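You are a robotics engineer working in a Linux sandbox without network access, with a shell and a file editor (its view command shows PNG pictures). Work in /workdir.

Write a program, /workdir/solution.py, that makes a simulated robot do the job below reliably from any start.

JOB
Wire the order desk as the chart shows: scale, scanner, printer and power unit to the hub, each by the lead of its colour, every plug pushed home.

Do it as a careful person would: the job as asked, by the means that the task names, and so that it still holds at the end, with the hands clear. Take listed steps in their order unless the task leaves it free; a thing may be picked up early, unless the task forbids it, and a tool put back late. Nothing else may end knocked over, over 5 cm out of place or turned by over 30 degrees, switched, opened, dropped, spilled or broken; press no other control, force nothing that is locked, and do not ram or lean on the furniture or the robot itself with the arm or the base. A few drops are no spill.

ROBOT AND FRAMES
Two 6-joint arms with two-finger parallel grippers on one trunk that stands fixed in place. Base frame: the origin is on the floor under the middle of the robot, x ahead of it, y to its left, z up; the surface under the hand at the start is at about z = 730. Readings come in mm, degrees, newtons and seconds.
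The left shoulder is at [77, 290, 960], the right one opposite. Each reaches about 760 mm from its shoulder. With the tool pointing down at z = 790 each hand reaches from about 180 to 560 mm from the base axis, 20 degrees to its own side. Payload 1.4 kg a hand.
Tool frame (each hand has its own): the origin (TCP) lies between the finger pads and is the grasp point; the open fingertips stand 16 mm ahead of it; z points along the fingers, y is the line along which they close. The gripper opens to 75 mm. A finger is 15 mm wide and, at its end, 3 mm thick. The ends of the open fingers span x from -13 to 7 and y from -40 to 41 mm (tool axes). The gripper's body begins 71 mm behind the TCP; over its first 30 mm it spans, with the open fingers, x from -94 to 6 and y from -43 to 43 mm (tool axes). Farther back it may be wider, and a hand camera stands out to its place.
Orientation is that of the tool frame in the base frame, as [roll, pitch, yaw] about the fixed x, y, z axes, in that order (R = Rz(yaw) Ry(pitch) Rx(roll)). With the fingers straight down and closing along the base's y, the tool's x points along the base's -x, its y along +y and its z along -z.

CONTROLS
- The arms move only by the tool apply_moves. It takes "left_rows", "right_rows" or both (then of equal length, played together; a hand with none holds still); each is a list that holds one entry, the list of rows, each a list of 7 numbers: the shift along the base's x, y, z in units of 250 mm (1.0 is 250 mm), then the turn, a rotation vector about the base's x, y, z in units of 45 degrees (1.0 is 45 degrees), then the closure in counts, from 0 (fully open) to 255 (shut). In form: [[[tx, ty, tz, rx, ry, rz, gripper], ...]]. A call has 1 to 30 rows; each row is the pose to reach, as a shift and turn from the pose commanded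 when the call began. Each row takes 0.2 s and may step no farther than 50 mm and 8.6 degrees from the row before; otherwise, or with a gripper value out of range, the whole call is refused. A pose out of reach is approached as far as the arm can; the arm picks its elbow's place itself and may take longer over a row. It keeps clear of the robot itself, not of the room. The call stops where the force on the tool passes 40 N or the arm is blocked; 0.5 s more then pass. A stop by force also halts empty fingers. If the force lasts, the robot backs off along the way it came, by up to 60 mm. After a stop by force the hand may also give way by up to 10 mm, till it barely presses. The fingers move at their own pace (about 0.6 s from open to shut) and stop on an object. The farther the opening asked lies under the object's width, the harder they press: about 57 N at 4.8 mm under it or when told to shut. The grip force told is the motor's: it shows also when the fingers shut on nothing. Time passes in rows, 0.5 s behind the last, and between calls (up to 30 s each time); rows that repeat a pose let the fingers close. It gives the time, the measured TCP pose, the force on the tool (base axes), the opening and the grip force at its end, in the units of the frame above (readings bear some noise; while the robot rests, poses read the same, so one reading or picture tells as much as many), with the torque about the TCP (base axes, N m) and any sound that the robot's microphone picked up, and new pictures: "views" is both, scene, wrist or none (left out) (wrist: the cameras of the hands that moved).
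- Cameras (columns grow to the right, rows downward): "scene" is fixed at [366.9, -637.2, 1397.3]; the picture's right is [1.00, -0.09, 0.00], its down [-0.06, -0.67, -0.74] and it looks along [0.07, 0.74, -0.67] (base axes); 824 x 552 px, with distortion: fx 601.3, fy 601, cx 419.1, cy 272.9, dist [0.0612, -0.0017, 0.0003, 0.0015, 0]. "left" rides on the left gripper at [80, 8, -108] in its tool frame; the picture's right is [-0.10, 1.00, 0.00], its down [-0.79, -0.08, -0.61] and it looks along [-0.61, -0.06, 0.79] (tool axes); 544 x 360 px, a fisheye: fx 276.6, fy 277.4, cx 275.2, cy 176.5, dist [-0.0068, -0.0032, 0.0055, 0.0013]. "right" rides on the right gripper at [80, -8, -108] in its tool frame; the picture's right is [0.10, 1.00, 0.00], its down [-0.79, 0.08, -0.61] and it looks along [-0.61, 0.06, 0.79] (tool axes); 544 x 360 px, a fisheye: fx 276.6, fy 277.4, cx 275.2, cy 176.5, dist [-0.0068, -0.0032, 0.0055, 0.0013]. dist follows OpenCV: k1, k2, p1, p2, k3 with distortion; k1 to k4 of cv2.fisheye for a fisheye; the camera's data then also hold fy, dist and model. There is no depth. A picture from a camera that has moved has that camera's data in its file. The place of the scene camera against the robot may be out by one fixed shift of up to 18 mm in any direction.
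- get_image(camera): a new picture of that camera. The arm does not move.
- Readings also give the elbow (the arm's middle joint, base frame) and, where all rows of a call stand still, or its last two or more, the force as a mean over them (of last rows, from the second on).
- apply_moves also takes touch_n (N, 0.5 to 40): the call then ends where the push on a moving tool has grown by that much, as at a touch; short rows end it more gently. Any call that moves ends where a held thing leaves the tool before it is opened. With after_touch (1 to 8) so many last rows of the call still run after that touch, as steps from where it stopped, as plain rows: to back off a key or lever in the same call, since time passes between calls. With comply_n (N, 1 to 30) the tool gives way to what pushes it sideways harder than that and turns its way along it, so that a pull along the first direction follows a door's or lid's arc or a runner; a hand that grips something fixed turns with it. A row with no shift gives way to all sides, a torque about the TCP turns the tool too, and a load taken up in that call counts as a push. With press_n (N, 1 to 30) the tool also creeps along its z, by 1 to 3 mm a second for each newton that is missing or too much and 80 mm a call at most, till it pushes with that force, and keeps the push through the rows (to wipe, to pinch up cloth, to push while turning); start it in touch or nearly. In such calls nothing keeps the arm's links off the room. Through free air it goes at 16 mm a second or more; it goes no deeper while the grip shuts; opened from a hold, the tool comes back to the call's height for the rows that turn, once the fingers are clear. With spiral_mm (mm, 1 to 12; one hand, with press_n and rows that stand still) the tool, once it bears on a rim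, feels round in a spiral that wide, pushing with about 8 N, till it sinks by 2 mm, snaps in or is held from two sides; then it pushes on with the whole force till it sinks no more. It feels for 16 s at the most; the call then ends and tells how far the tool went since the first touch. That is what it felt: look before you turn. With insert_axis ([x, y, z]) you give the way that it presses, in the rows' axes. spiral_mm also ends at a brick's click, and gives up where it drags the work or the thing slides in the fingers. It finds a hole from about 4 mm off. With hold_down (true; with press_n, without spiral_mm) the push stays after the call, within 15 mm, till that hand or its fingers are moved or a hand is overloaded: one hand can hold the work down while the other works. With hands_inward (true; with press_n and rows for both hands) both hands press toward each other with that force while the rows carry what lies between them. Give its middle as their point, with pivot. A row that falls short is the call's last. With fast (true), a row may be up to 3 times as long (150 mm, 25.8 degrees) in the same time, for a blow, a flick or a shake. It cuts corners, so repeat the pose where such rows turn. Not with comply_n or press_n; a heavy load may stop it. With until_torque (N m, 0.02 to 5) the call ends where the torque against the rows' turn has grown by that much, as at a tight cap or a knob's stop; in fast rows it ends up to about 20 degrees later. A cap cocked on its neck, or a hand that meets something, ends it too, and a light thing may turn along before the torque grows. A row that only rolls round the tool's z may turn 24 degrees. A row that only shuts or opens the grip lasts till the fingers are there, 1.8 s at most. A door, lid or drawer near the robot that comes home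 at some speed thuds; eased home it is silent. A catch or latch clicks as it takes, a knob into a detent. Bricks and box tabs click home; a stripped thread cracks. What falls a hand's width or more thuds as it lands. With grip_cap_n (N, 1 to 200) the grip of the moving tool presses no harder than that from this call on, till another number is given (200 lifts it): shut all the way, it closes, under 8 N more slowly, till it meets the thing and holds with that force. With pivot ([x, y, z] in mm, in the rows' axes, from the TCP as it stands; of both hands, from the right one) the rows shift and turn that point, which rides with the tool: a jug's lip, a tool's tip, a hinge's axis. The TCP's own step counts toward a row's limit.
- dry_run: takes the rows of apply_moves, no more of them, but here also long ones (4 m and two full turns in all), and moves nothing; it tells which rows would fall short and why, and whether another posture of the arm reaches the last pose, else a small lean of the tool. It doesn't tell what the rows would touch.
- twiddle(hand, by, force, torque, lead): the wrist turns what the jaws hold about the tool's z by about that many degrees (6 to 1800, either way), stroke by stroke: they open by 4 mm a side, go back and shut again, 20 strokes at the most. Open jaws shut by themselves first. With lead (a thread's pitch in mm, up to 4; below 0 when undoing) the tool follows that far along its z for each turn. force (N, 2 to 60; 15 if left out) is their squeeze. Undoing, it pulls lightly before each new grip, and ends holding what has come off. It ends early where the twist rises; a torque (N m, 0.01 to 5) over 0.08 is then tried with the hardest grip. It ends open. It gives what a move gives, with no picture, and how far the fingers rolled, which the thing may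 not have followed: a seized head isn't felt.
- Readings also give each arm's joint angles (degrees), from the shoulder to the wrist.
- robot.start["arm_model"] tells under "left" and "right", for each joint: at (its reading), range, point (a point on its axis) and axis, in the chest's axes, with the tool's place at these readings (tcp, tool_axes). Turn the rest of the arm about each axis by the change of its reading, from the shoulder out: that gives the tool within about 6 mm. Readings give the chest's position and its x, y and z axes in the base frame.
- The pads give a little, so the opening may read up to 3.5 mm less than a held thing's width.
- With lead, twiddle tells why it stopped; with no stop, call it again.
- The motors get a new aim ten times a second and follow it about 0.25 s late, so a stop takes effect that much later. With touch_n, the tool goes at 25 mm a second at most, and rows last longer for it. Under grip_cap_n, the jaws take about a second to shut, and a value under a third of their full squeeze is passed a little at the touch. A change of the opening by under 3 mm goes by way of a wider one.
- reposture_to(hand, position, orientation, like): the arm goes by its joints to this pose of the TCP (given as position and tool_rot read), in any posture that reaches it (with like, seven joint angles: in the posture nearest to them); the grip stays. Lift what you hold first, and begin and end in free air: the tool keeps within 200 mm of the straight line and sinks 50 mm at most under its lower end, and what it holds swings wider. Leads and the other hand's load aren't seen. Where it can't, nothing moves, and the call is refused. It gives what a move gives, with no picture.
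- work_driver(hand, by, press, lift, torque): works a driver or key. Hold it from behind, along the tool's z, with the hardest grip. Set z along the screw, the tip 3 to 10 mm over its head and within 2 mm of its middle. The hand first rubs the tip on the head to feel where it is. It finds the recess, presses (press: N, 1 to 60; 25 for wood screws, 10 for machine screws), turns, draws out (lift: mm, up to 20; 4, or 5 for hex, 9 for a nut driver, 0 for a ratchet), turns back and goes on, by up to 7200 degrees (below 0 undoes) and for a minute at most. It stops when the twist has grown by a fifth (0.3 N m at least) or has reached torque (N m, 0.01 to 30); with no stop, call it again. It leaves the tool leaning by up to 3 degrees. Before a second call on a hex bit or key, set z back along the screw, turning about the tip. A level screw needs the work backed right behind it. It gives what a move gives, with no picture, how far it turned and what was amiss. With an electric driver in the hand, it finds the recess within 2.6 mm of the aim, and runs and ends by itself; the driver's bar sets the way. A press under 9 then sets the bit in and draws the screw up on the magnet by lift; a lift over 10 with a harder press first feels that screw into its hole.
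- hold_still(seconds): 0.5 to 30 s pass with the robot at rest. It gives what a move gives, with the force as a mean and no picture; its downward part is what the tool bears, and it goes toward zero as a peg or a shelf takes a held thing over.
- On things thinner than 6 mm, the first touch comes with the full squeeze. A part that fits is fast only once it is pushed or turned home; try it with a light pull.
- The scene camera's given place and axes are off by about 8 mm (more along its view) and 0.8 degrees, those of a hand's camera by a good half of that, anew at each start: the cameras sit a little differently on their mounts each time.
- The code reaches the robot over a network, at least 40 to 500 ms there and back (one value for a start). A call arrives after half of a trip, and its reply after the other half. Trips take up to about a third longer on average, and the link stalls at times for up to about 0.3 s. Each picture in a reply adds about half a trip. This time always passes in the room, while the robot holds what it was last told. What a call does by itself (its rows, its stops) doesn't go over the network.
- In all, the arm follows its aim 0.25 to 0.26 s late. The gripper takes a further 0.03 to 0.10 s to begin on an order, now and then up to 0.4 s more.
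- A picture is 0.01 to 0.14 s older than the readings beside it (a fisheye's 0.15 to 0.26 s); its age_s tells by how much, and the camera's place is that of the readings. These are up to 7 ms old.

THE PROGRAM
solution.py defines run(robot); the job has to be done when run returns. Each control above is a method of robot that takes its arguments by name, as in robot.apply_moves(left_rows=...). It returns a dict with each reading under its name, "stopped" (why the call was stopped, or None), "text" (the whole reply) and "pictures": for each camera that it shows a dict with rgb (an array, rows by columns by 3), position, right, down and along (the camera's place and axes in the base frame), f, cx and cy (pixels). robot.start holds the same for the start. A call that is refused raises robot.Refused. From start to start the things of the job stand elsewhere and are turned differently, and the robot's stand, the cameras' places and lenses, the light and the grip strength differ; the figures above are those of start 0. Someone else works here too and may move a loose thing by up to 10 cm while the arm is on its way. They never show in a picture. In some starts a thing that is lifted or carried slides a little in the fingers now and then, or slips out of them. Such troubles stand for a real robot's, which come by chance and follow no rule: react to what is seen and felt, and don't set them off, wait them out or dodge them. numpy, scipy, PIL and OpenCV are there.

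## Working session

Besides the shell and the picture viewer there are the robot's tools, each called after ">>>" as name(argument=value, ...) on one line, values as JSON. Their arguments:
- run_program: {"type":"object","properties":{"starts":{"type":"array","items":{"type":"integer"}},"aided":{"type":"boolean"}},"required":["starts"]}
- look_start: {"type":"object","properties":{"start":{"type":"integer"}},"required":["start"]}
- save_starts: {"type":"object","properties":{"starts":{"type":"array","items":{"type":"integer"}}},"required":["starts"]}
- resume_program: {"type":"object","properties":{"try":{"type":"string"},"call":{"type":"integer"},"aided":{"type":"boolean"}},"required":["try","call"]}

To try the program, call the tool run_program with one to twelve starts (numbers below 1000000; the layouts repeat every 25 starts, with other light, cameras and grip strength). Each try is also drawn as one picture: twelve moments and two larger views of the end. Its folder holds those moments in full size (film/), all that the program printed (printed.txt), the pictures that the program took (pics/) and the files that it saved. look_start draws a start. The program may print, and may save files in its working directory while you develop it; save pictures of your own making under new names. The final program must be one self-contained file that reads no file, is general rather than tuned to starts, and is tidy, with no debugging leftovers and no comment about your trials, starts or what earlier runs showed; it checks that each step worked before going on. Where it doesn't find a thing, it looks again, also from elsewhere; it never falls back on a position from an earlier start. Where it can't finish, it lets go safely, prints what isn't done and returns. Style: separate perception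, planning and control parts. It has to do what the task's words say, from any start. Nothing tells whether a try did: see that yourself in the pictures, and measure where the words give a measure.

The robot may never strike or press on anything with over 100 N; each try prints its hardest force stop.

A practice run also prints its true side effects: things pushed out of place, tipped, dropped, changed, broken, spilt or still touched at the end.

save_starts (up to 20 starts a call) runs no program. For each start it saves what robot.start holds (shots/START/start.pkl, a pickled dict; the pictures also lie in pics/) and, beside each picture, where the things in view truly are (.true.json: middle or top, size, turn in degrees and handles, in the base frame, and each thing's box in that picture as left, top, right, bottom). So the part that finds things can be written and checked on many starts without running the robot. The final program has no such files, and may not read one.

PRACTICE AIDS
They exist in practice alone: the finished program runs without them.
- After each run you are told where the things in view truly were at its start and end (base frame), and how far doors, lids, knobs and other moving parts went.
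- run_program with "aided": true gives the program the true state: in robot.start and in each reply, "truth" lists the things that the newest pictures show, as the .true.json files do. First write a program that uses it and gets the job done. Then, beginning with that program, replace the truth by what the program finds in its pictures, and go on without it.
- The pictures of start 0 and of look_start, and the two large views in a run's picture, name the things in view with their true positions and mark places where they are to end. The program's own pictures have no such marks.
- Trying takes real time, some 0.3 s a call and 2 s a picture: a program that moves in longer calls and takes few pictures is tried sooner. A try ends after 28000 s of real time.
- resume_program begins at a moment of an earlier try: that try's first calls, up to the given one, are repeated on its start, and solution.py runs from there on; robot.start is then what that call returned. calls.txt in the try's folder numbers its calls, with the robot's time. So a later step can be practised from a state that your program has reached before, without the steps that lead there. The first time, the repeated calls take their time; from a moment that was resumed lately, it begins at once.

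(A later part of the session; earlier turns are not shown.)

>>> run_program(starts=[326,327,329,330,331,334,336,339,340,343,345,346], aided=false)

```text
start 326: the program ran to its end; ended at 650 s after 339 calls; force stops 0; side effects: none; picture: runs/044_start326/film.png
truly, at the start (base frame, mm): red lead middle [307.0, -57.0, 736.0]; red plug middle [405.0, -50.0, 736.0], turned -109.0 degrees; red plug middle [374.0, -120.0, 735.0], turned -107.0 degrees; yellow lead middle [244.0, 230.0, 732.0]; yellow plug middle [342.0, 317.0, 734.0], turned -91.0 degrees; yellow plug middle [341.0, 141.0, 735.0], turned -91.0 degrees; blue lead middle [266.0, -309.0, 732.0]; blue plug middle [378.0, -381.0, 736.0], turned -82.0 degrees; blue plug middle [352.0, -207.0, 736.0], turned -82.0 degrees; white lead middle [310.0, -58.0, 733.0]; white plug middle [407.0, -84.0, 736.0], turned -87.0 degrees; white plug middle [384.0, -12.0, 736.0], turned -83.0 degrees; slip printer middle [563.0, -307.0, 794.0], turned -84.0 degrees; postal scale middle [576.0, 231.0, 768.0], turned -91.0 degrees
truly, at the end (base frame, mm): red lead middle [336.0, 53.0, 752.0]; red plug middle [423.0, 90.0, 770.0], turned -89.0 degrees; red plug middle [420.0, 19.0, 769.0], turned -90.0 degrees; yellow lead middle [352.0, 79.0, 756.0]; yellow plug middle [469.0, 168.0, 770.0], turned -91.0 degrees; yellow plug middle [420.0, -27.0, 770.0], turned -90.0 degrees; blue lead middle [345.0, -181.0, 755.0]; blue plug middle [458.0, -271.0, 769.0], turned -85.0 degrees; blue plug middle [422.0, -73.0, 770.0], turned -90.0 degrees; white lead middle [336.0, -154.0, 754.0]; white plug middle [421.0, -191.0, 770.0], turned -90.0 degrees; white plug middle [421.0, -119.0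, 770.0], turned -90.0 degrees; slip printer middle [564.0, -306.0, 794.0], turned -85.0 degrees; postal scale middle [576.0, 231.0, 768.0], turned -91.0 degrees
All eight plugs are home.

start 327: the program ran to its end; ended at 576 s after 339 calls; force stops 1, the hardest at 40 N; side effects: none; picture: runs/044_start327/film.png
truly, at the start (base frame, mm): red lead middle [310.0, -3.0, 733.0]; red plug middle [404.0, -24.0, 736.0], turned -125.0 degrees; red plug middle [361.0, -82.0, 735.0], turned -125.0 degrees; yellow lead middle [275.0, 203.0, 732.0]; yellow plug middle [396.0, 254.0, 734.0], turned -109.0 degrees; yellow plug middle [338.0, 87.0, 735.0], turned -109.0 degrees; blue lead middle [253.0, -359.0, 732.0]; blue plug middle [363.0, -434.0, 736.0], turned -83.0 degrees; blue plug middle [341.0, -259.0, 736.0], turned -83.0 degrees; white lead middle [285.0, -198.0, 733.0]; white plug middle [377.0, -216.0, 736.0], turned -78.0 degrees; white plug middle [363.0, -146.0, 736.0], turned -78.0 degrees; slip printer middle [545.0, -360.0, 794.0], turned -91.0 degrees; postal scale middle [591.0, 190.0, 768.0], turned -89.0 degrees
truly, at the end (base frame, mm): red lead middle [386.0, 3.0, 753.0]; red plug middle [473.0, 41.0, 770.0], turned -90.0 degrees; red plug middle [470.0, -31.0, 770.0], turned -90.0 degrees; yellow lead middle [386.0, 26.0, 755.0]; yellow plug middle [488.0, 123.0, 770.0], turned -89.0 degrees; yellow plug middle [470.0, -77.0, 770.0], turned -90.0 degrees; blue lead middle [363.0, -214.0, 748.0]; blue plug middle [443.0, -315.0, 770.0], turned -91.0 degrees; blue plug middle [472.0, -123.0, 770.0], turned -90.0 degrees; white lead middle [385.0, -204.0, 758.0]; white plug middle [471.0, -241.0, 770.0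], turned -91.0 degrees; white plug middle [471.0, -169.0, 770.0], turned -90.0 degrees; slip printer middle [545.0, -360.0, 794.0], turned -91.0 degrees; postal scale middle [592.0, 189.0, 768.0], turned -89.0 degrees
Setback with the red lead's plug in the hub: the plug has slid in the fingers.
Setback with the red lead's plug in the hub: the plug has slid in the fingers.
Setback with the yellow lead's plug in the hub: the plug is out of reach.
All eight plugs are home.

start 329: the program ran to its end; ended at 448 s after 265 calls; force stops 0; side effects: none; picture: runs/044_start329/film.png
truly, at the start (base frame, mm): red lead middle [337.0, 201.0, 733.0]; red plug middle [432.0, 208.0, 736.0], turned -108.0 degrees; red plug middle [408.0, 140.0, 735.0], turned -108.0 degrees; yellow lead middle [350.0, 362.0, 732.0]; yellow plug middle [442.0, 455.0, 734.0], turned -87.0 degrees; yellow plug middle [452.0, 279.0, 735.0], turned -87.0 degrees; blue lead middle [262.0, -57.0, 732.0]; blue plug middle [366.0, -140.0, 736.0], turned -87.0 degrees; blue plug middle [358.0, 36.0, 736.0], turned -87.0 degrees; white lead middle [401.0, -8.0, 733.0]; white plug middle [492.0, -30.0, 736.0], turned -82.0 degrees; white plug middle [482.0, 41.0, 736.0], turned -82.0 degrees; postal scale middle [622.0, 408.0, 768.0], turned -61.0 degrees; slip printer middle [657.0, -185.0, 794.0], turned -106.0 degrees
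truly, at the end (base frame, mm): red lead middle [436.0, 204.0, 753.0]; red plug middle [523.0, 241.0, 770.0], turned -90.0 degrees; red plug middle [520.0, 169.0, 770.0], turned -90.0 degrees; yellow lead middle [446.0, 221.0, 756.0]; yellow plug middle [558.0, 328.0, 770.0], turned -71.0 degrees; yellow plug middle [520.0, 123.0, 770.0], turned -90.0 degrees; blue lead middle [451.0, -17.0, 748.0]; blue plug middle [571.0, -115.0, 770.0], turned -106.0 degrees; blue plug middle [522.0, 77.0, 769.0], turned -90.0 degrees; white lead middle [435.0, -6.0, 759.0]; white plug middle [521.0, -41.0, 770.0], turned -90.0 degrees; white plug middle [521.0, 31.0, 770.0], turned -90.0 degrees; slip printer middle [657.0, -185.0, 794.0], turned -106.0 degrees; postal scale middle [636.0, 424.0, 768.0], turned -70.0 degrees
All eight plugs are home.

start 330: the program ran to its end; ended at 475 s after 270 calls; force stops 0; side effects: none; picture: runs/044_start330/film.png
truly, at the start (base frame, mm): red lead middle [329.0, 176.0, 733.0]; red plug middle [412.0, 224.0, 736.0], turned -82.0 degrees; red plug middle [420.0, 152.0, 735.0], turned -82.0 degrees; yellow lead middle [327.0, 325.0, 732.0]; yellow plug middle [393.0, 439.0, 734.0], turned -73.0 degrees; yellow plug middle [447.0, 271.0, 735.0], turned -73.0 degrees; blue lead middle [322.0, -173.0, 732.0]; blue plug middle [448.0, -217.0, 736.0], turned -68.0 degrees; blue plug middle [384.0, -59.0, 736.0], turned -73.0 degrees; white lead middle [402.0, 3.0, 733.0]; white plug middle [481.0, -49.0, 736.0], turned -102.0 degrees; white plug middle [494.0, 22.0, 736.0], turned -100.0 degrees; slip printer middle [631.0, -185.0, 794.0], turned -107.0 degrees
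truly, at the end (base frame, mm): red lead middle [436.0, 204.0, 752.0]; red plug middle [523.0, 241.0, 770.0], turned -90.0 degrees; red plug middle [520.0, 169.0, 770.0], turned -90.0 degrees; yellow lead middle [454.0, 231.0, 756.0]; yellow plug middle [571.0, 322.0, 769.0], turned -91.0 degrees; yellow plug middle [520.0, 123.0, 770.0], turned -91.0 degrees; blue lead middle [436.0, -11.0, 753.0]; blue plug middle [546.0, -113.0, 770.0], turned -107.0 degrees; blue plug middle [522.0, 77.0, 770.0], turned -90.0 degrees; white lead middle [436.0, -5.0, 753.0]; white plug middle [521.0, -41.0, 770.0], turned -90.0 degrees; white plug middle [521.0, 31.0, 770.0], turned -91.0 degrees; slip printer middle [631.0, -185.0, 794.0], turned -107.0 degrees; postal scale middle [678.0, 384.0, 768.0], turned -91.0 degrees
All eight plugs are home.

start 331: the program ran to its end; ended at 670 s after 422 calls; force stops 0; side effects: none; picture: runs/044_start331/film.png
truly, at the start (base frame, mm): red lead middle [300.0, -64.0, 733.0]; red plug middle [381.0, -14.0, 736.0], turned -80.0 degrees; red plug middle [391.0, -85.0, 735.0], turned -80.0 degrees; yellow lead middle [309.0, 114.0, 732.0]; yellow plug middle [383.0, 223.0, 734.0], turned -77.0 degrees; yellow plug middle [425.0, 52.0, 735.0], turned -76.0 degrees; blue lead middle [265.0, -302.0, 732.0]; blue plug middle [333.0, -416.0, 736.0], turned -108.0 degrees; blue plug middle [388.0, -249.0, 736.0], turned -108.0 degrees; white lead middle [270.0, -165.0, 733.0]; white plug middle [357.0, -202.0, 736.0], turned -90.0 degrees; white plug middle [357.0, -130.0, 736.0], turned -90.0 degrees; slip printer middle [567.0, -372.0, 794.0], turned -98.0 degrees; postal scale middle [558.0, 176.0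, 768.0], turned -90.0 degrees
truly, at the end (base frame, mm): red lead middle [385.0, 4.0, 759.0]; red plug middle [473.0, 41.0, 770.0], turned -89.0 degrees; red plug middle [470.0, -31.0, 770.0], turned -90.0 degrees; yellow lead middle [368.0, 15.0, 749.0]; yellow plug middle [452.0, 112.0, 770.0], turned -90.0 degrees; yellow plug middle [470.0, -77.0, 770.0], turned -90.0 degrees; blue lead middle [377.0, -213.0, 748.0]; blue plug middle [475.0, -311.0, 770.0], turned -98.0 degrees; blue plug middle [472.0, -123.0, 769.0], turned -90.0 degrees; white lead middle [385.0, -204.0, 759.0]; white plug middle [471.0, -241.0, 770.0], turned -90.0 degrees; white plug middle [471.0, -169.0, 770.0], turned -90.0 degrees; postal scale middle [558.0, 176.0, 768.0], turned -90.0 degrees; slip printer middle [569.0, -371.0, 794.0], turned -99.0 degrees
Setback with the red lead's plug in the scanner: the plug does not go in.
Setback with the red lead's plug in the scanner: the plug sits badly in the fingers.
All eight plugs are home.

start 334: the program ran to its end; ended at 452 s after 258 calls; force stops 0; side effects: none; picture: runs/044_start334/film.png
truly, at the start (base frame, mm): red lead middle [372.0, 10.0, 733.0]; red plug middle [452.0, 63.0, 736.0], turned -78.0 degrees; red plug middle [464.0, -7.0, 735.0], turned -78.0 degrees; yellow lead middle [272.0, 95.0, 733.0]; yellow plug middle [353.0, 197.0, 734.0], turned -81.0 degrees; yellow plug middle [384.0, 23.0, 736.0], turned -81.0 degrees; blue lead middle [370.0, -386.0, 732.0]; blue plug middle [502.0, -409.0, 736.0], turned -59.0 degrees; blue plug middle [410.0, -259.0, 736.0], turned -59.0 degrees; white lead middle [368.0, -100.0, 733.0]; white plug middle [455.0, -133.0, 736.0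], turned -88.0 degrees; white plug middle [453.0, -61.0, 736.0], turned -88.0 degrees; postal scale middle [595.0, 224.0, 768.0], turned -90.0 degrees; slip printer middle [658.0, -308.0, 794.0], turned -84.0 degrees
truly, at the end (base frame, mm): red lead middle [435.0, 53.0, 759.0]; red plug middle [523.0, 90.0, 770.0], turned -89.0 degrees; red plug middle [520.0, 19.0, 770.0], turned -90.0 degrees; yellow lead middle [412.0, 62.0, 749.0]; yellow plug middle [490.0, 160.0, 770.0], turned -90.0 degrees; yellow plug middle [520.0, -27.0, 770.0], turned -90.0 degrees; blue lead middle [442.0, -182.0, 755.0]; blue plug middle [551.0, -275.0, 770.0], turned -84.0 degrees; blue plug middle [522.0, -73.0, 770.0], turned -90.0 degrees; white lead middle [436.0, -153.0, 753.0]; white plug middle [521.0, -191.0, 770.0], turned -90.0 degrees; white plug middle [521.0, -119.0, 770.0], turned -90.0 degrees; postal scale middle [596.0, 224.0, 768.0], turned -90.0 degrees; slip printer middle [658.0, -308.0, 794.0], turned -84.0 degrees
All eight plugs are home.

start 336: the program ran to its end; ended at 454 s after 294 calls; force stops 2, the hardest at 40 N; side effects: none; picture: runs/044_start336/film.png
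truly, at the start (base frame, mm): red lead middle [284.0, 51.0, 733.0]; red plug middle [375.0, 78.0, 736.0], turned -96.0 degrees; red plug middle [366.0, 6.0, 735.0], turned -96.0 degrees; yellow lead middle [327.0, 300.0, 732.0]; yellow plug middle [418.0, 395.0, 734.0], turned -86.0 degrees; yellow plug middle [432.0, 219.0, 735.0], turned -86.0 degrees; blue lead middle [243.0, -229.0, 733.0]; blue plug middle [352.0, -307.0, 736.0], turned -84.0 degrees; blue plug middle [333.0, -131.0, 736.0], turned -84.0 degrees; white lead middle [343.0, -134.0, 733.0]; white plug middle [437.0, -133.0, 736.0], turned -67.0 degrees; white plug middle [409.0, -67.0, 736.0], turned -67.0 degrees; slip printer middle [554.0, -268.0, 794.0], turned -101.0 degrees; postal scale middle [592.0, 306.0, 768.0], turned -74.0 degrees
truly, at the end (base frame, mm): red lead middle [387.0, 104.0, 751.0]; red plug middle [473.0, 141.0, 770.0], turned -90.0 degrees; red plug middle [470.0, 69.0, 769.0], turned -90.0 degrees; yellow lead middle [397.0, 127.0, 754.0]; yellow plug middle [509.0, 230.0, 770.0], turned -79.0 degrees; yellow plug middle [471.0, 23.0, 770.0], turned -90.0 degrees; blue lead middle [370.0, -106.0, 749.0]; blue plug middle [461.0, -205.0, 770.0], turned -100.0 degrees; blue plug middle [472.0, -23.0, 770.0], turned -90.0 degrees; white lead middle [385.0, -104.0, 759.0]; white plug middle [471.0, -141.0, 770.0], turned -90.0 degrees; white plug middle [471.0, -69.0, 770.0], turned -90.0 degrees; slip printer middle [554.0, -268.0, 794.0], turned -101.0 degrees; postal scale middle [601.0, 313.0, 768.0], turned -79.0 degrees
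All eight plugs are home.

start 339: the program ran to its end; ended at 754 s after 439 calls; force stops 1, the hardest at 40 N; side effects: none; picture: runs/044_start339/film.png
truly, at the start (base frame, mm): red lead middle [301.0, 50.0, 733.0]; red plug middle [392.0, 80.0, 736.0], turned -94.0 degrees; red plug middle [385.0, 8.0, 735.0], turned -94.0 degrees; yellow lead middle [283.0, 213.0, 732.0]; yellow plug middle [369.0, 312.0, 734.0], turned -83.0 degrees; yellow plug middle [390.0, 137.0, 735.0], turned -83.0 degrees; blue lead middle [305.0, -254.0, 732.0]; blue plug middle [374.0, -368.0, 736.0], turned -108.0 degrees; blue plug middle [428.0, -200.0, 736.0], turned -108.0 degrees; white lead middle [321.0, -110.0, 733.0]; white plug middle [415.0, -113.0, 736.0], turned -70.0 degrees; white plug middle [390.0, -46.0, 736.0], turned -70.0 degrees; slip printer middle [554.0, -330.0, 794.0], turned -99.0 degrees; postal scale middle [557.0, 223.0, 768.0], turned -91.0 degrees
truly, at the end (base frame, mm): red lead middle [385.0, 54.0, 757.0]; red plug middle [473.0, 91.0, 770.0], turned -90.0 degrees; red plug middle [470.0, 19.0, 770.0], turned -90.0 degrees; yellow lead middle [367.0, 64.0, 748.0]; yellow plug middle [450.0, 160.0, 769.0], turned -90.0 degrees; yellow plug middle [470.0, -27.0, 770.0], turned -90.0 degrees; blue lead middle [370.0, -165.0, 748.0]; blue plug middle [459.0, -271.0, 770.0], turned -99.0 degrees; blue plug middle [472.0, -73.0, 770.0], turned -90.0 degrees; white lead middle [385.0, -153.0, 758.0]; white plug middle [471.0, -191.0, 770.0], turned -90.0 degrees; white plug middle [471.0, -119.0, 770.0], turned -90.0 degrees; slip printer middle [554.0, -330.0, 794.0], turned -99.0 degrees; postal scale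 middle [557.0, 223.0, 768.0], turned -91.0 degrees
Setback with the red lead's plug in the scanner: the plug's tip is not where it was thought to be.
Setback with the red lead's plug in the scanner: the plug sits badly in the fingers.
Setback with the red lead's plug in the scanner: the plug sits badly in the fingers.
All eight plugs are home.

start 340: the program ran to its end; ended at 588 s after 294 calls; force stops 0; side effects: none; picture: runs/044_start340/film.png
truly, at the start (base frame, mm): red lead middle [370.0, 97.0, 733.0]; red plug middle [470.0, 94.0, 736.0], turned -120.0 degrees; red plug middle [432.0, 33.0, 735.0], turned -120.0 degrees; yellow lead middle [304.0, 258.0, 732.0]; yellow plug middle [423.0, 313.0, 734.0], turned -107.0 degrees; yellow plug middle [372.0, 145.0, 735.0], turned -107.0 degrees; blue lead middle [339.0, -200.0, 732.0]; blue plug middle [399.0, -319.0, 736.0], turned -112.0 degrees; blue plug middle [465.0, -155.0, 736.0], turned -112.0 degrees; white lead middle [370.0, -40.0, 733.0]; white plug middle [438.0, -105.0, 736.0], turned -111.0 degrees; white plug middle [464.0, -38.0, 736.0], turned -111.0 degrees; slip printer middle [618.0, -260.0, 794.0], turned -93.0 degrees; postal scale middle [607.0, 272.0, 768.0], turned -90.0 degrees
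truly, at the end (base frame, mm): red lead middle [436.0, 93.0, 759.0]; red plug middle [523.0, 141.0, 770.0], turned -90.0 degrees; red plug middle [520.0, 69.0, 770.0], turned -90.0 degrees; yellow lead middle [417.0, 113.0, 749.0]; yellow plug middle [501.0, 209.0, 770.0], turned -90.0 degrees; yellow plug middle [521.0, 23.0, 770.0], turned -90.0 degrees; blue lead middle [423.0, -114.0, 751.0]; blue plug middle [518.0, -210.0, 770.0], turned -93.0 degrees; blue plug middle [522.0, -23.0, 770.0], turned -90.0 degrees; white lead middle [436.0, -103.0, 753.0]; white plug middle [521.0, -141.0, 770.0], turned -90.0 degrees; white plug middle [521.0, -69.0, 770.0], turned -90.0 degrees; postal scale middle [607.0, 272.0, 768.0], turned -90.0 degrees; slip printer middle [618.0, -260.0, 794.0], turned -93.0 degrees
Setback with the blue lead's plug in the hub: the plug has slid in the fingers.
All eight plugs are home.

start 343: the program ran to its end; ended at 423 s after 265 calls; force stops 0; side effects: none; picture: runs/044_start343/film.png
truly, at the start (base frame, mm): red lead middle [395.0, 8.0, 733.0]; red plug middle [462.0, 76.0, 736.0], turned -66.0 degrees; red plug middle [489.0, 9.0, 735.0], turned -66.0 degrees; yellow lead middle [339.0, 250.0, 732.0]; yellow plug middle [464.0, 290.0, 734.0], turned -114.0 degrees; yellow plug middle [393.0, 129.0, 735.0], turned -114.0 degrees; blue lead middle [280.0, -219.0, 733.0]; blue plug middle [393.0, -289.0, 736.0], turned -80.0 degrees; blue plug middle [364.0, -114.0, 736.0], turned -80.0 degrees; white lead middle [380.0, -101.0, 733.0]; white plug middle [463.0, -145.0, 736.0], turned -95.0 degrees; white plug middle [470.0, -74.0, 736.0], turned -95.0 degrees; slip printer middle [607.0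, -342.0, 794.0], turned -108.0 degrees
truly, at the end (base frame, mm): red lead middle [436.0, 53.0, 753.0]; red plug middle [523.0, 91.0, 770.0], turned -90.0 degrees; red plug middle [520.0, 19.0, 769.0], turned -90.0 degrees; yellow lead middle [427.0, 68.0, 753.0]; yellow plug middle [522.0, 166.0, 770.0], turned -86.0 degrees; yellow plug middle [520.0, -27.0, 770.0], turned -90.0 degrees; blue lead middle [427.0, -161.0, 749.0]; blue plug middle [523.0, -269.0, 770.0], turned -108.0 degrees; blue plug middle [522.0, -73.0, 770.0], turned -90.0 degrees; white lead middle [435.0, -154.0, 760.0]; white plug middle [521.0, -191.0, 770.0], turned -90.0 degrees; white plug middle [521.0, -119.0, 770.0], turned -90.0 degrees; slip printer middle [607.0, -342.0, 794.0], turned -108.0 degrees; postal scale middle [623.0, 238.0, 768.0], turned -86.0 degrees
Setback with the blue lead's plug in the printer: the plug has slid in the fingers.
All eight plugs are home.

start 345: the program ran to its end; ended at 909 s after 421 calls; force stops 1, the hardest at 40 N; side effects: none; picture: runs/044_start345/film.png
truly, at the start (base frame, mm): red lead middle [345.0, 21.0, 733.0]; red plug middle [440.0, 11.0, 736.0], turned -118.0 degrees; red plug middle [405.0, -51.0, 735.0], turned -117.0 degrees; yellow lead middle [366.0, 164.0, 732.0]; yellow plug middle [460.0, 256.0, 734.0], turned -88.0 degrees; yellow plug middle [468.0, 80.0, 735.0], turned -88.0 degrees; blue lead middle [333.0, -287.0, 734.0]; blue plug middle [389.0, -409.0, 736.0], turned -114.0 degrees; blue plug middle [460.0, -248.0, 736.0], turned -114.0 degrees; white lead middle [340.0, -201.0, 733.0]; white plug middle [433.0, -192.0, 737.0], turned -63.0 degrees; white plug middle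 [400.0, -128.0, 736.0], turned -61.0 degrees; slip printer middle [640.0, -358.0, 794.0], turned -87.0 degrees; postal scale middle [623.0, 192.0, 768.0], turned -81.0 degrees
truly, at the end (base frame, mm): red lead middle [436.0, 3.0, 753.0]; red plug middle [523.0, 40.0, 770.0], turned -89.0 degrees; red plug middle [520.0, -31.0, 770.0], turned -90.0 degrees; yellow lead middle [430.0, 18.0, 754.0]; yellow plug middle [530.0, 117.0, 770.0], turned -83.0 degrees; yellow plug middle [520.0, -77.0, 770.0], turned -90.0 degrees; blue lead middle [433.0, -224.0, 753.0]; blue plug middle [535.0, -318.0, 770.0], turned -88.0 degrees; blue plug middle [522.0, -123.0, 770.0], turned -90.0 degrees; white lead middle [437.0, -206.0, 753.0]; white plug middle [521.0, -241.0, 770.0], turned -90.0 degrees; white plug middle [521.0, -169.0, 770.0], turned -90.0 degrees; postal scale middle [626.0, 193.0, 768.0], turned -83.0 degrees; slip printer middle [640.0, -358.0, 794.0], turned -87.0 degrees
Setback with the red lead's plug in the hub: the plug has slid in the fingers.
Setback with the blue lead's plug in the printer: the fingers do not hold the plug.
Setback with the yellow lead's plug in the scale: the plug sits badly in the fingers.
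Setback with the yellow lead's plug in the scale: the plug sits badly in the fingers.
All eight plugs are home.

start 346: the program ran to its end; ended at 773 s after 410 calls; force stops 0; side effects: none; picture: runs/044_start346/film.png
truly, at the start (base frame, mm): red lead middle [321.0, 79.0, 733.0]; red plug middle [402.0, 131.0, 736.0], turned -79.0 degrees; red plug middle [413.0, 60.0, 735.0], turned -79.0 degrees; yellow lead middle [354.0, 257.0, 732.0]; yellow plug middle [433.0, 362.0, 734.0], turned -79.0 degrees; yellow plug middle [468.0, 190.0, 735.0], turned -79.0 degrees; blue lead middle [319.0, -220.0, 732.0]; blue plug middle [447.0, -256.0, 736.0], turned -64.0 degrees; blue plug middle [371.0, -98.0, 736.0], turned -64.0 degrees; white lead middle [382.0, -8.0, 733.0]; white plug middle [467.0, -48.0, 736.0], turned -93.0 degrees; white plug middle [470.0, 23.0, 736.0], turned -93.0 degrees; slip printer middle [626.0, -204.0, 794.0], turned -86.0 degrees
truly, at the end (base frame, mm): red lead middle [436.0, 154.0, 753.0]; red plug middle [523.0, 191.0, 770.0], turned -90.0 degrees; red plug middle [520.0, 119.0, 770.0], turned -90.0 degrees; yellow lead middle [445.0, 184.0, 756.0]; yellow plug middle [552.0, 282.0, 770.0], turned -93.0 degrees; yellow plug middle [520.0, 73.0, 770.0], turned -90.0 degrees; blue lead middle [425.0, -73.0, 753.0]; blue plug middle [520.0, -167.0, 770.0], turned -86.0 degrees; blue plug middle [522.0, 27.0, 770.0], turned -90.0 degrees; white lead middle [436.0, -53.0, 755.0]; white plug middle [521.0, -91.0, 770.0], turned -90.0 degrees; white plug middle [521.0, -19.0, 770.0], turned -90.0 degrees; slip printer middle [626.0, -204.0, 794.0], turned -86.0 degrees; postal scale middle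 [661.0, 341.0, 768.0], turned -93.0 degrees
Setback with the yellow lead's plug in the scale: the plug does not go in.
Setback with the yellow lead's plug in the scale: the plug has slid in the fingers.
Setback with the yellow lead's plug in the scale: the plug sits badly in the fingers.
All eight plugs are home.
```

View /workdir/runs/044_start339/film.png

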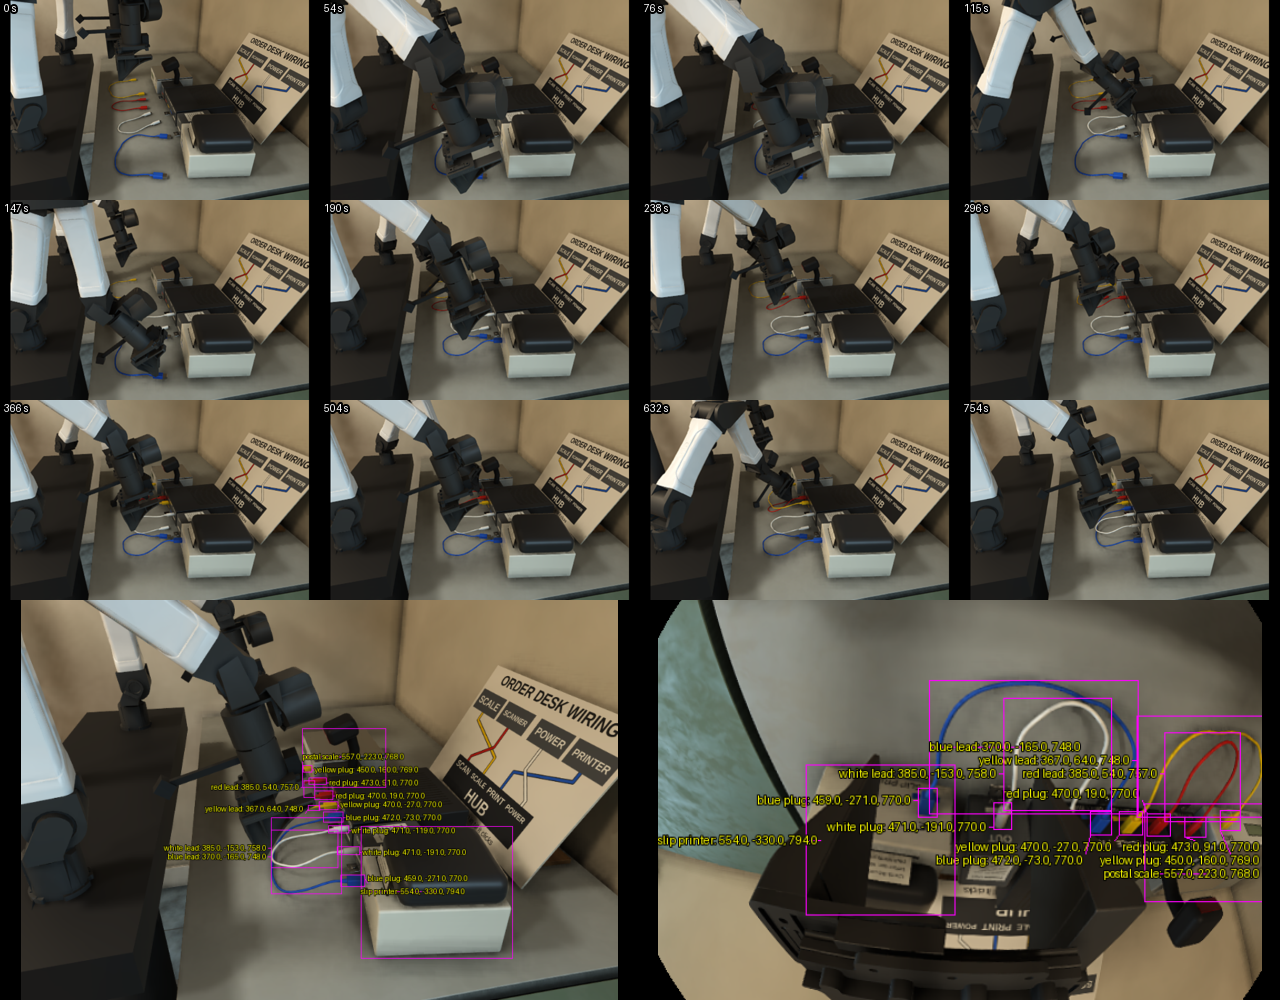

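View /workdir/runs/044_start345/film.png

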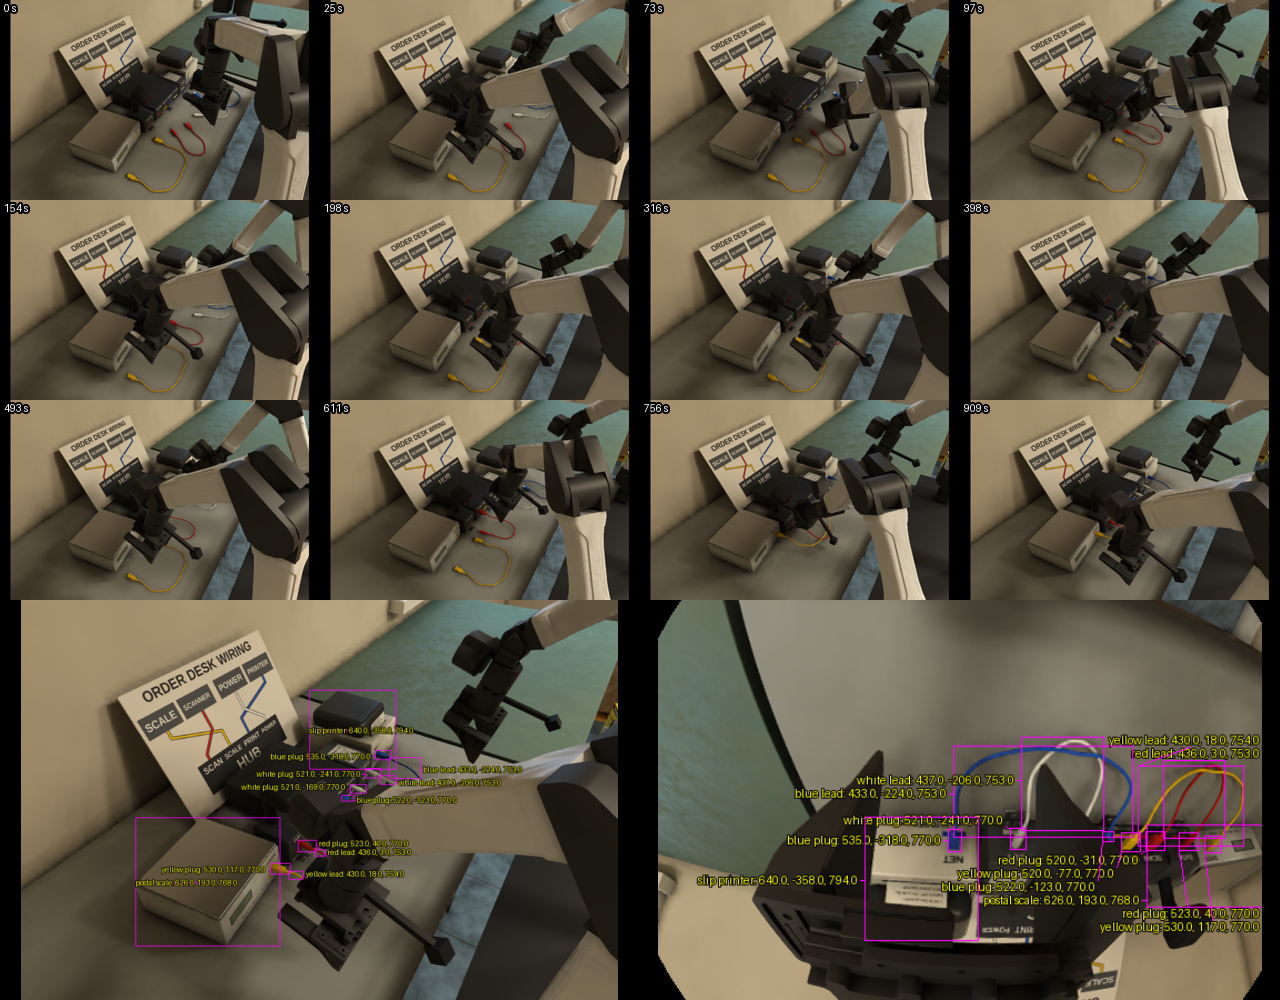

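```bash
cd /workdir && cp solution.py final_044.py && sed -n 1,40p solution.py && grep -n -i "start [0-9]\|trial\|earlier run\|debug\|truth\|TODO" solution.py; grep -n "^# \|^class \|^def run" solution.py | head -80; grep -c "" runs/044_start*/printed.txt
```

```text
"""Wires the order desk: four leads, eight plugs, each pushed home in the socket of its colour.

The connections are completed in the listed order, and leads that lie in the way are first laid aside.
The arms' readings are off by degrees, so every fine measure is taken from a hand camera: the print
on the devices' fronts tells where the camera is, and a plug's outline tells where the plug is.
Units are mm and degrees. The file has four parts: models, perception, planning and control.
"""
import base64
import itertools
import zlib
from collections import Counter
from contextlib import suppress
from dataclasses import dataclass, replace
from functools import lru_cache

import cv2
import numpy as np
from scipy import ndimage
from scipy.spatial.transform import Rotation


# ======================================================================================
# Geometry
# ======================================================================================

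def turn(vector):
    """Rotation matrix of a rotation vector in degrees."""
    return cv2.Rodrigues(np.radians(np.asarray(vector, float)))[0]


def turn_vector(matrix):
    return np.degrees(cv2.Rodrigues(matrix)[0].ravel())


def heading(yaw, pitch=0.0, roll=0.0):
    """Axes of a thing whose x points along yaw, raised by pitch."""
    return turn([0, 0, yaw]) @ turn([0, -pitch, 0]) @ turn([roll, 0, 0])


def yaw_of(vector):
799:                trial, before = self.copy(), dict(vars(view))
800:                if name in trial.names:
801:                    trial.forget(name)
802:                trial.add(name, place)
803:                if trial.locate(view, (1.1, 3.0) if view.located else doubt) \
805:                    vars(self).update(vars(trial))
22:# ======================================================================================
23:# Geometry
24:# ======================================================================================
52:class Pose:
93:# ======================================================================================
94:# The print on each front (words, socket mouths, colour strips): a picture with four levels
95:# of ink, PRINT_GRAIN mm to the pixel, four pixels to the byte, compressed.
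96:# ======================================================================================
163:# ======================================================================================
164:# Models of the things
165:# ======================================================================================
174:class Front:
212:# The devices as boxes (lowest and highest corner) in the frame of their body.
221:class Shape:
253:# A piece of bare lead, as the fingers make room for it.
256:# The chart: for each lead, its two sockets from left to right, with the plug that each takes.
266:class Port:
280:# The connections in the order in which the job lists them: scale, scanner, printer, power unit.
283:# A lead's length between its boots, and its bends at rest: at both boots and at eleven even places between them.
290:# A socket's mouth stands out of its front by so much, and a plug that is home rests against it.
293:# A finger's corners in the tool frame, y counted outward from its pad.
312:class Linkage:
363:# ======================================================================================
364:# Perception: cameras
365:# ======================================================================================
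367:class Lens:
412:class View:
445:# ======================================================================================
446:# Perception: the devices' fronts, and the camera's place from them
447:# ======================================================================================
563:# ======================================================================================
564:# Perception: the hand in its own camera
565:# ======================================================================================
624:# ======================================================================================
625:# Perception: the map of the desk
626:# ======================================================================================
686:class Desk:
810:# ======================================================================================
811:# Perception: plugs
812:# ======================================================================================
902:class Plug:
1101:class Sighting:
1163:# ======================================================================================
1164:# Perception: the courses of the leads
1165:# ======================================================================================
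1172:def run_along(line):
1189:class Lead:
1334:# ======================================================================================
1335:# Planning: what a lead does when it is moved
1336:# ======================================================================================
1338:class Chain:
1459:# ======================================================================================
1460:# Planning
1461:# ======================================================================================
1468:# Grips as (tilt, back): those with which a plug can go into a socket, and steeper ones to move it about.
1472:# Where a plug cannot be taken in line, the hand comes askew by one of these, and the fingers turn it as they shut.
1475:# Where the hand may wait before it comes down to a plug, as (back, up), the best first.
1480:class Station:
1521:class Step:
1562:class Planner:
1692:class Outlook:
1883:class Search:
1906:# ======================================================================================
1907:# Control: one arm
1908:# ======================================================================================
1917:class Setback(Exception):
1921:class Hand:
2049:# ======================================================================================
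2050:# Control: a plug at its socket
2051:# ======================================================================================
2053:class Insertion:
2164:# ======================================================================================
2165:# Control: handling plugs
2166:# ======================================================================================
2168:class Worker:
2404:# ======================================================================================
2405:# Control: the job
2406:# ======================================================================================
2408:class Job:
2618:def run(robot):
runs/044_start326/printed.txt:1
runs/044_start327/printed.txt:4
runs/044_start329/printed.txt:1
runs/044_start330/printed.txt:1
runs/044_start331/printed.txt:3
runs/044_start334/printed.txt:1
runs/044_start336/printed.txt:1
runs/044_start339/printed.txt:4
runs/044_start340/printed.txt:2
runs/044_start343/printed.txt:2
runs/044_start345/printed.txt:5
runs/044_start346/printed.txt:4
```

```bash
cd /workdir && sed -n 2560,2625p solution.py; for s in 339 345; do tail -3 runs/044_start$s/calls.txt | cut -c1-400; done; python - <<'E'
import json,glob,os
for d in sorted(glob.glob('runs/044_start*')):
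    out=[]
    for side in ('left','right'):
        fs=sorted(f for f in glob.glob(d+'/pics/*_%s.json'%side))
        if fs:
            j=json.load(open(fs[-1])); out.append((os.path.basename(fs[-1]),[round(v) for v in j.get('position',[])]))
    print(d,out)
E
```

```text
    def make_room(self):
        """Shoves the scale a little if the hand does not fit between it and the scanner. Tells whether it has."""
        if SCALE_PORT not in self.open_ports or not self.desk.knows(SCALE_PORT):
            return False
        middle = self.desk.pose("scale").out(np.mean(BOXES["scale"][0], axis=0))
        room = min(1.5 + 2 * self.times("plug", SCALE_PORT), 7)
        if (len(self.shoved_from) >= self.MOST_SHOVES or not self.planner.is_cramped(SCALE_PORT, room)
                or any(np.linalg.norm(middle - old) > self.MOST_SHOVED for old in self.shoved_from)):
            return False
        self.shoved_from.append(middle)
        self.disturb(self.desk.socket(SCALE_PORT).p)
        self.worker.shove_scale(min(11.5 + 0.8 * len(self.shoved_from), 14.5))
        return True

    def advance(self):
        """One round of looking and acting. Tells whether there was something to do."""
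        self.survey()
        if self.make_room():
            return True
        step = self.next_step()
        if step is not None:
            self.attempt(step)
        return step is not None

    def clear_hands(self):
        for hand in self.worker.hands.values():
            if hand.load is not None:
                self.release(hand, self.history[-1])
            self.worker.park(hand, max(hand.sign * hand.target.p[1], 200))

    def run(self):
        if not self.find_bank():
            print("The hub is not found.")
            return
        idle = 0
        for _ in range(self.MOST_STEPS):
            try:
                idle = 0 if self.advance() else idle + 1
            except (Setback, LookupError, ValueError, cv2.error) as setback:
                print(f"Setback: {setback}.")
                self.sightings.clear()
                self.clear_hands()
            if idle and (idle > 2 or not self.open_ports):
                break
            if idle:
                self.sightings.clear()
        self.clear_hands()

    def report(self):
        gaps = self.gaps
        faults = [f"Not done: {port}." for port in self.open_ports]
        faults += [f"Not sure that it is home: {port}." for port in self.to_check() if gaps.get(port, np.inf) > self.HOME_GAP]
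        if not faults and not self.all_latched:
            faults.append("All eight plugs look home, but not each was heard to snap in.")
        print("\n".join(faults) or "All eight plugs are home.")


def run(robot):
    job = Job(robot)
    try:
        job.run()
    except robot.Refused as refusal:
        print(f"The robot refused a move: {refusal}")
        job.clear_hands()
    job.report()
437 749.9 s get_image
438 752.6 s apply_moves
439 753.9 s apply_moves
419 903.6 s get_image
420 906.8 s apply_moves
421 908.5 s apply_moves
runs/044_start326 [('367_left.json', [182, 28, 947]), ('374_right.json', [224, -302, 950])]
runs/044_start327 [('371_left.json', [224, -34, 946]), ('378_right.json', [200, -318, 949])]
runs/044_start329 [('297_left.json', [281, 90, 948]), ('303_right.json', [325, -50, 949])]
runs/044_start330 [('300_left.json', [274, 88, 945]), ('306_right.json', [308, -43, 948])]
runs/044_start331 [('457_left.json', [230, -18, 948]), ('464_right.json', [228, -282, 944])]
runs/044_start334 [('286_left.json', [271, 22, 944]), ('295_right.json', [315, -314, 953])]
runs/044_start336 [('320_left.json', [227, 78, 943]), ('330_right.json', [223, -174, 951])]
runs/044_start339 [('474_left.json', [224, 26, 945]), ('484_right.json', [218, -236, 944])]
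runs/044_start340 [('323_left.json', [278, 74, 945]), ('333_right.json', [269, -199, 947])]
runs/044_start343 [('292_left.json', [275, 20, 944]), ('299_right.json', [293, -206, 945])]
runs/044_start345 [('456_left.json', [276, -21, 946]), ('463_right.json', [285, -340, 943])]
runs/044_start346 [('449_left.json', [276, 37, 944]), ('454_right.json', [277, -191, 948])]
```

```bash
cd /workdir && grep -n -A14 "def park" solution.py; cmp solution.py final_044.py && echo same
```

```text
2180:    def park(self, hand, y):
2181-        goal = facing([310, hand.sign * y, DESK_Z + 140], 0, 15)
2182-        return hand.move(*self.planner.route(hand.target, goal, hand.gap))
2183-
2184-    def travel(self, hand, goal, pace=40.0):
2185-        """Goes to a pose over the desk, after the other hand has made way."""
2186-        other = self.hands["right" if hand.side == "left" else "left"]
2187-        aside = np.clip(other.sign * goal.p[1] + 350, 120, 500)
2188-        stopped = other.sign * other.target.p[1] < aside - 50 and self.park(other, aside)
2189-        carried = 40.0 if hand.load is not None else 0.0
2190-        for _ in range(2):
2191-            if stopped and stopped != FALLS_SHORT:
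2192-                break
2193-            stopped = hand.move(*self.planner.route(hand.target, goal, hand.gap, carried), pace=pace, rest=1)
2194-            if not stopped:
same
```

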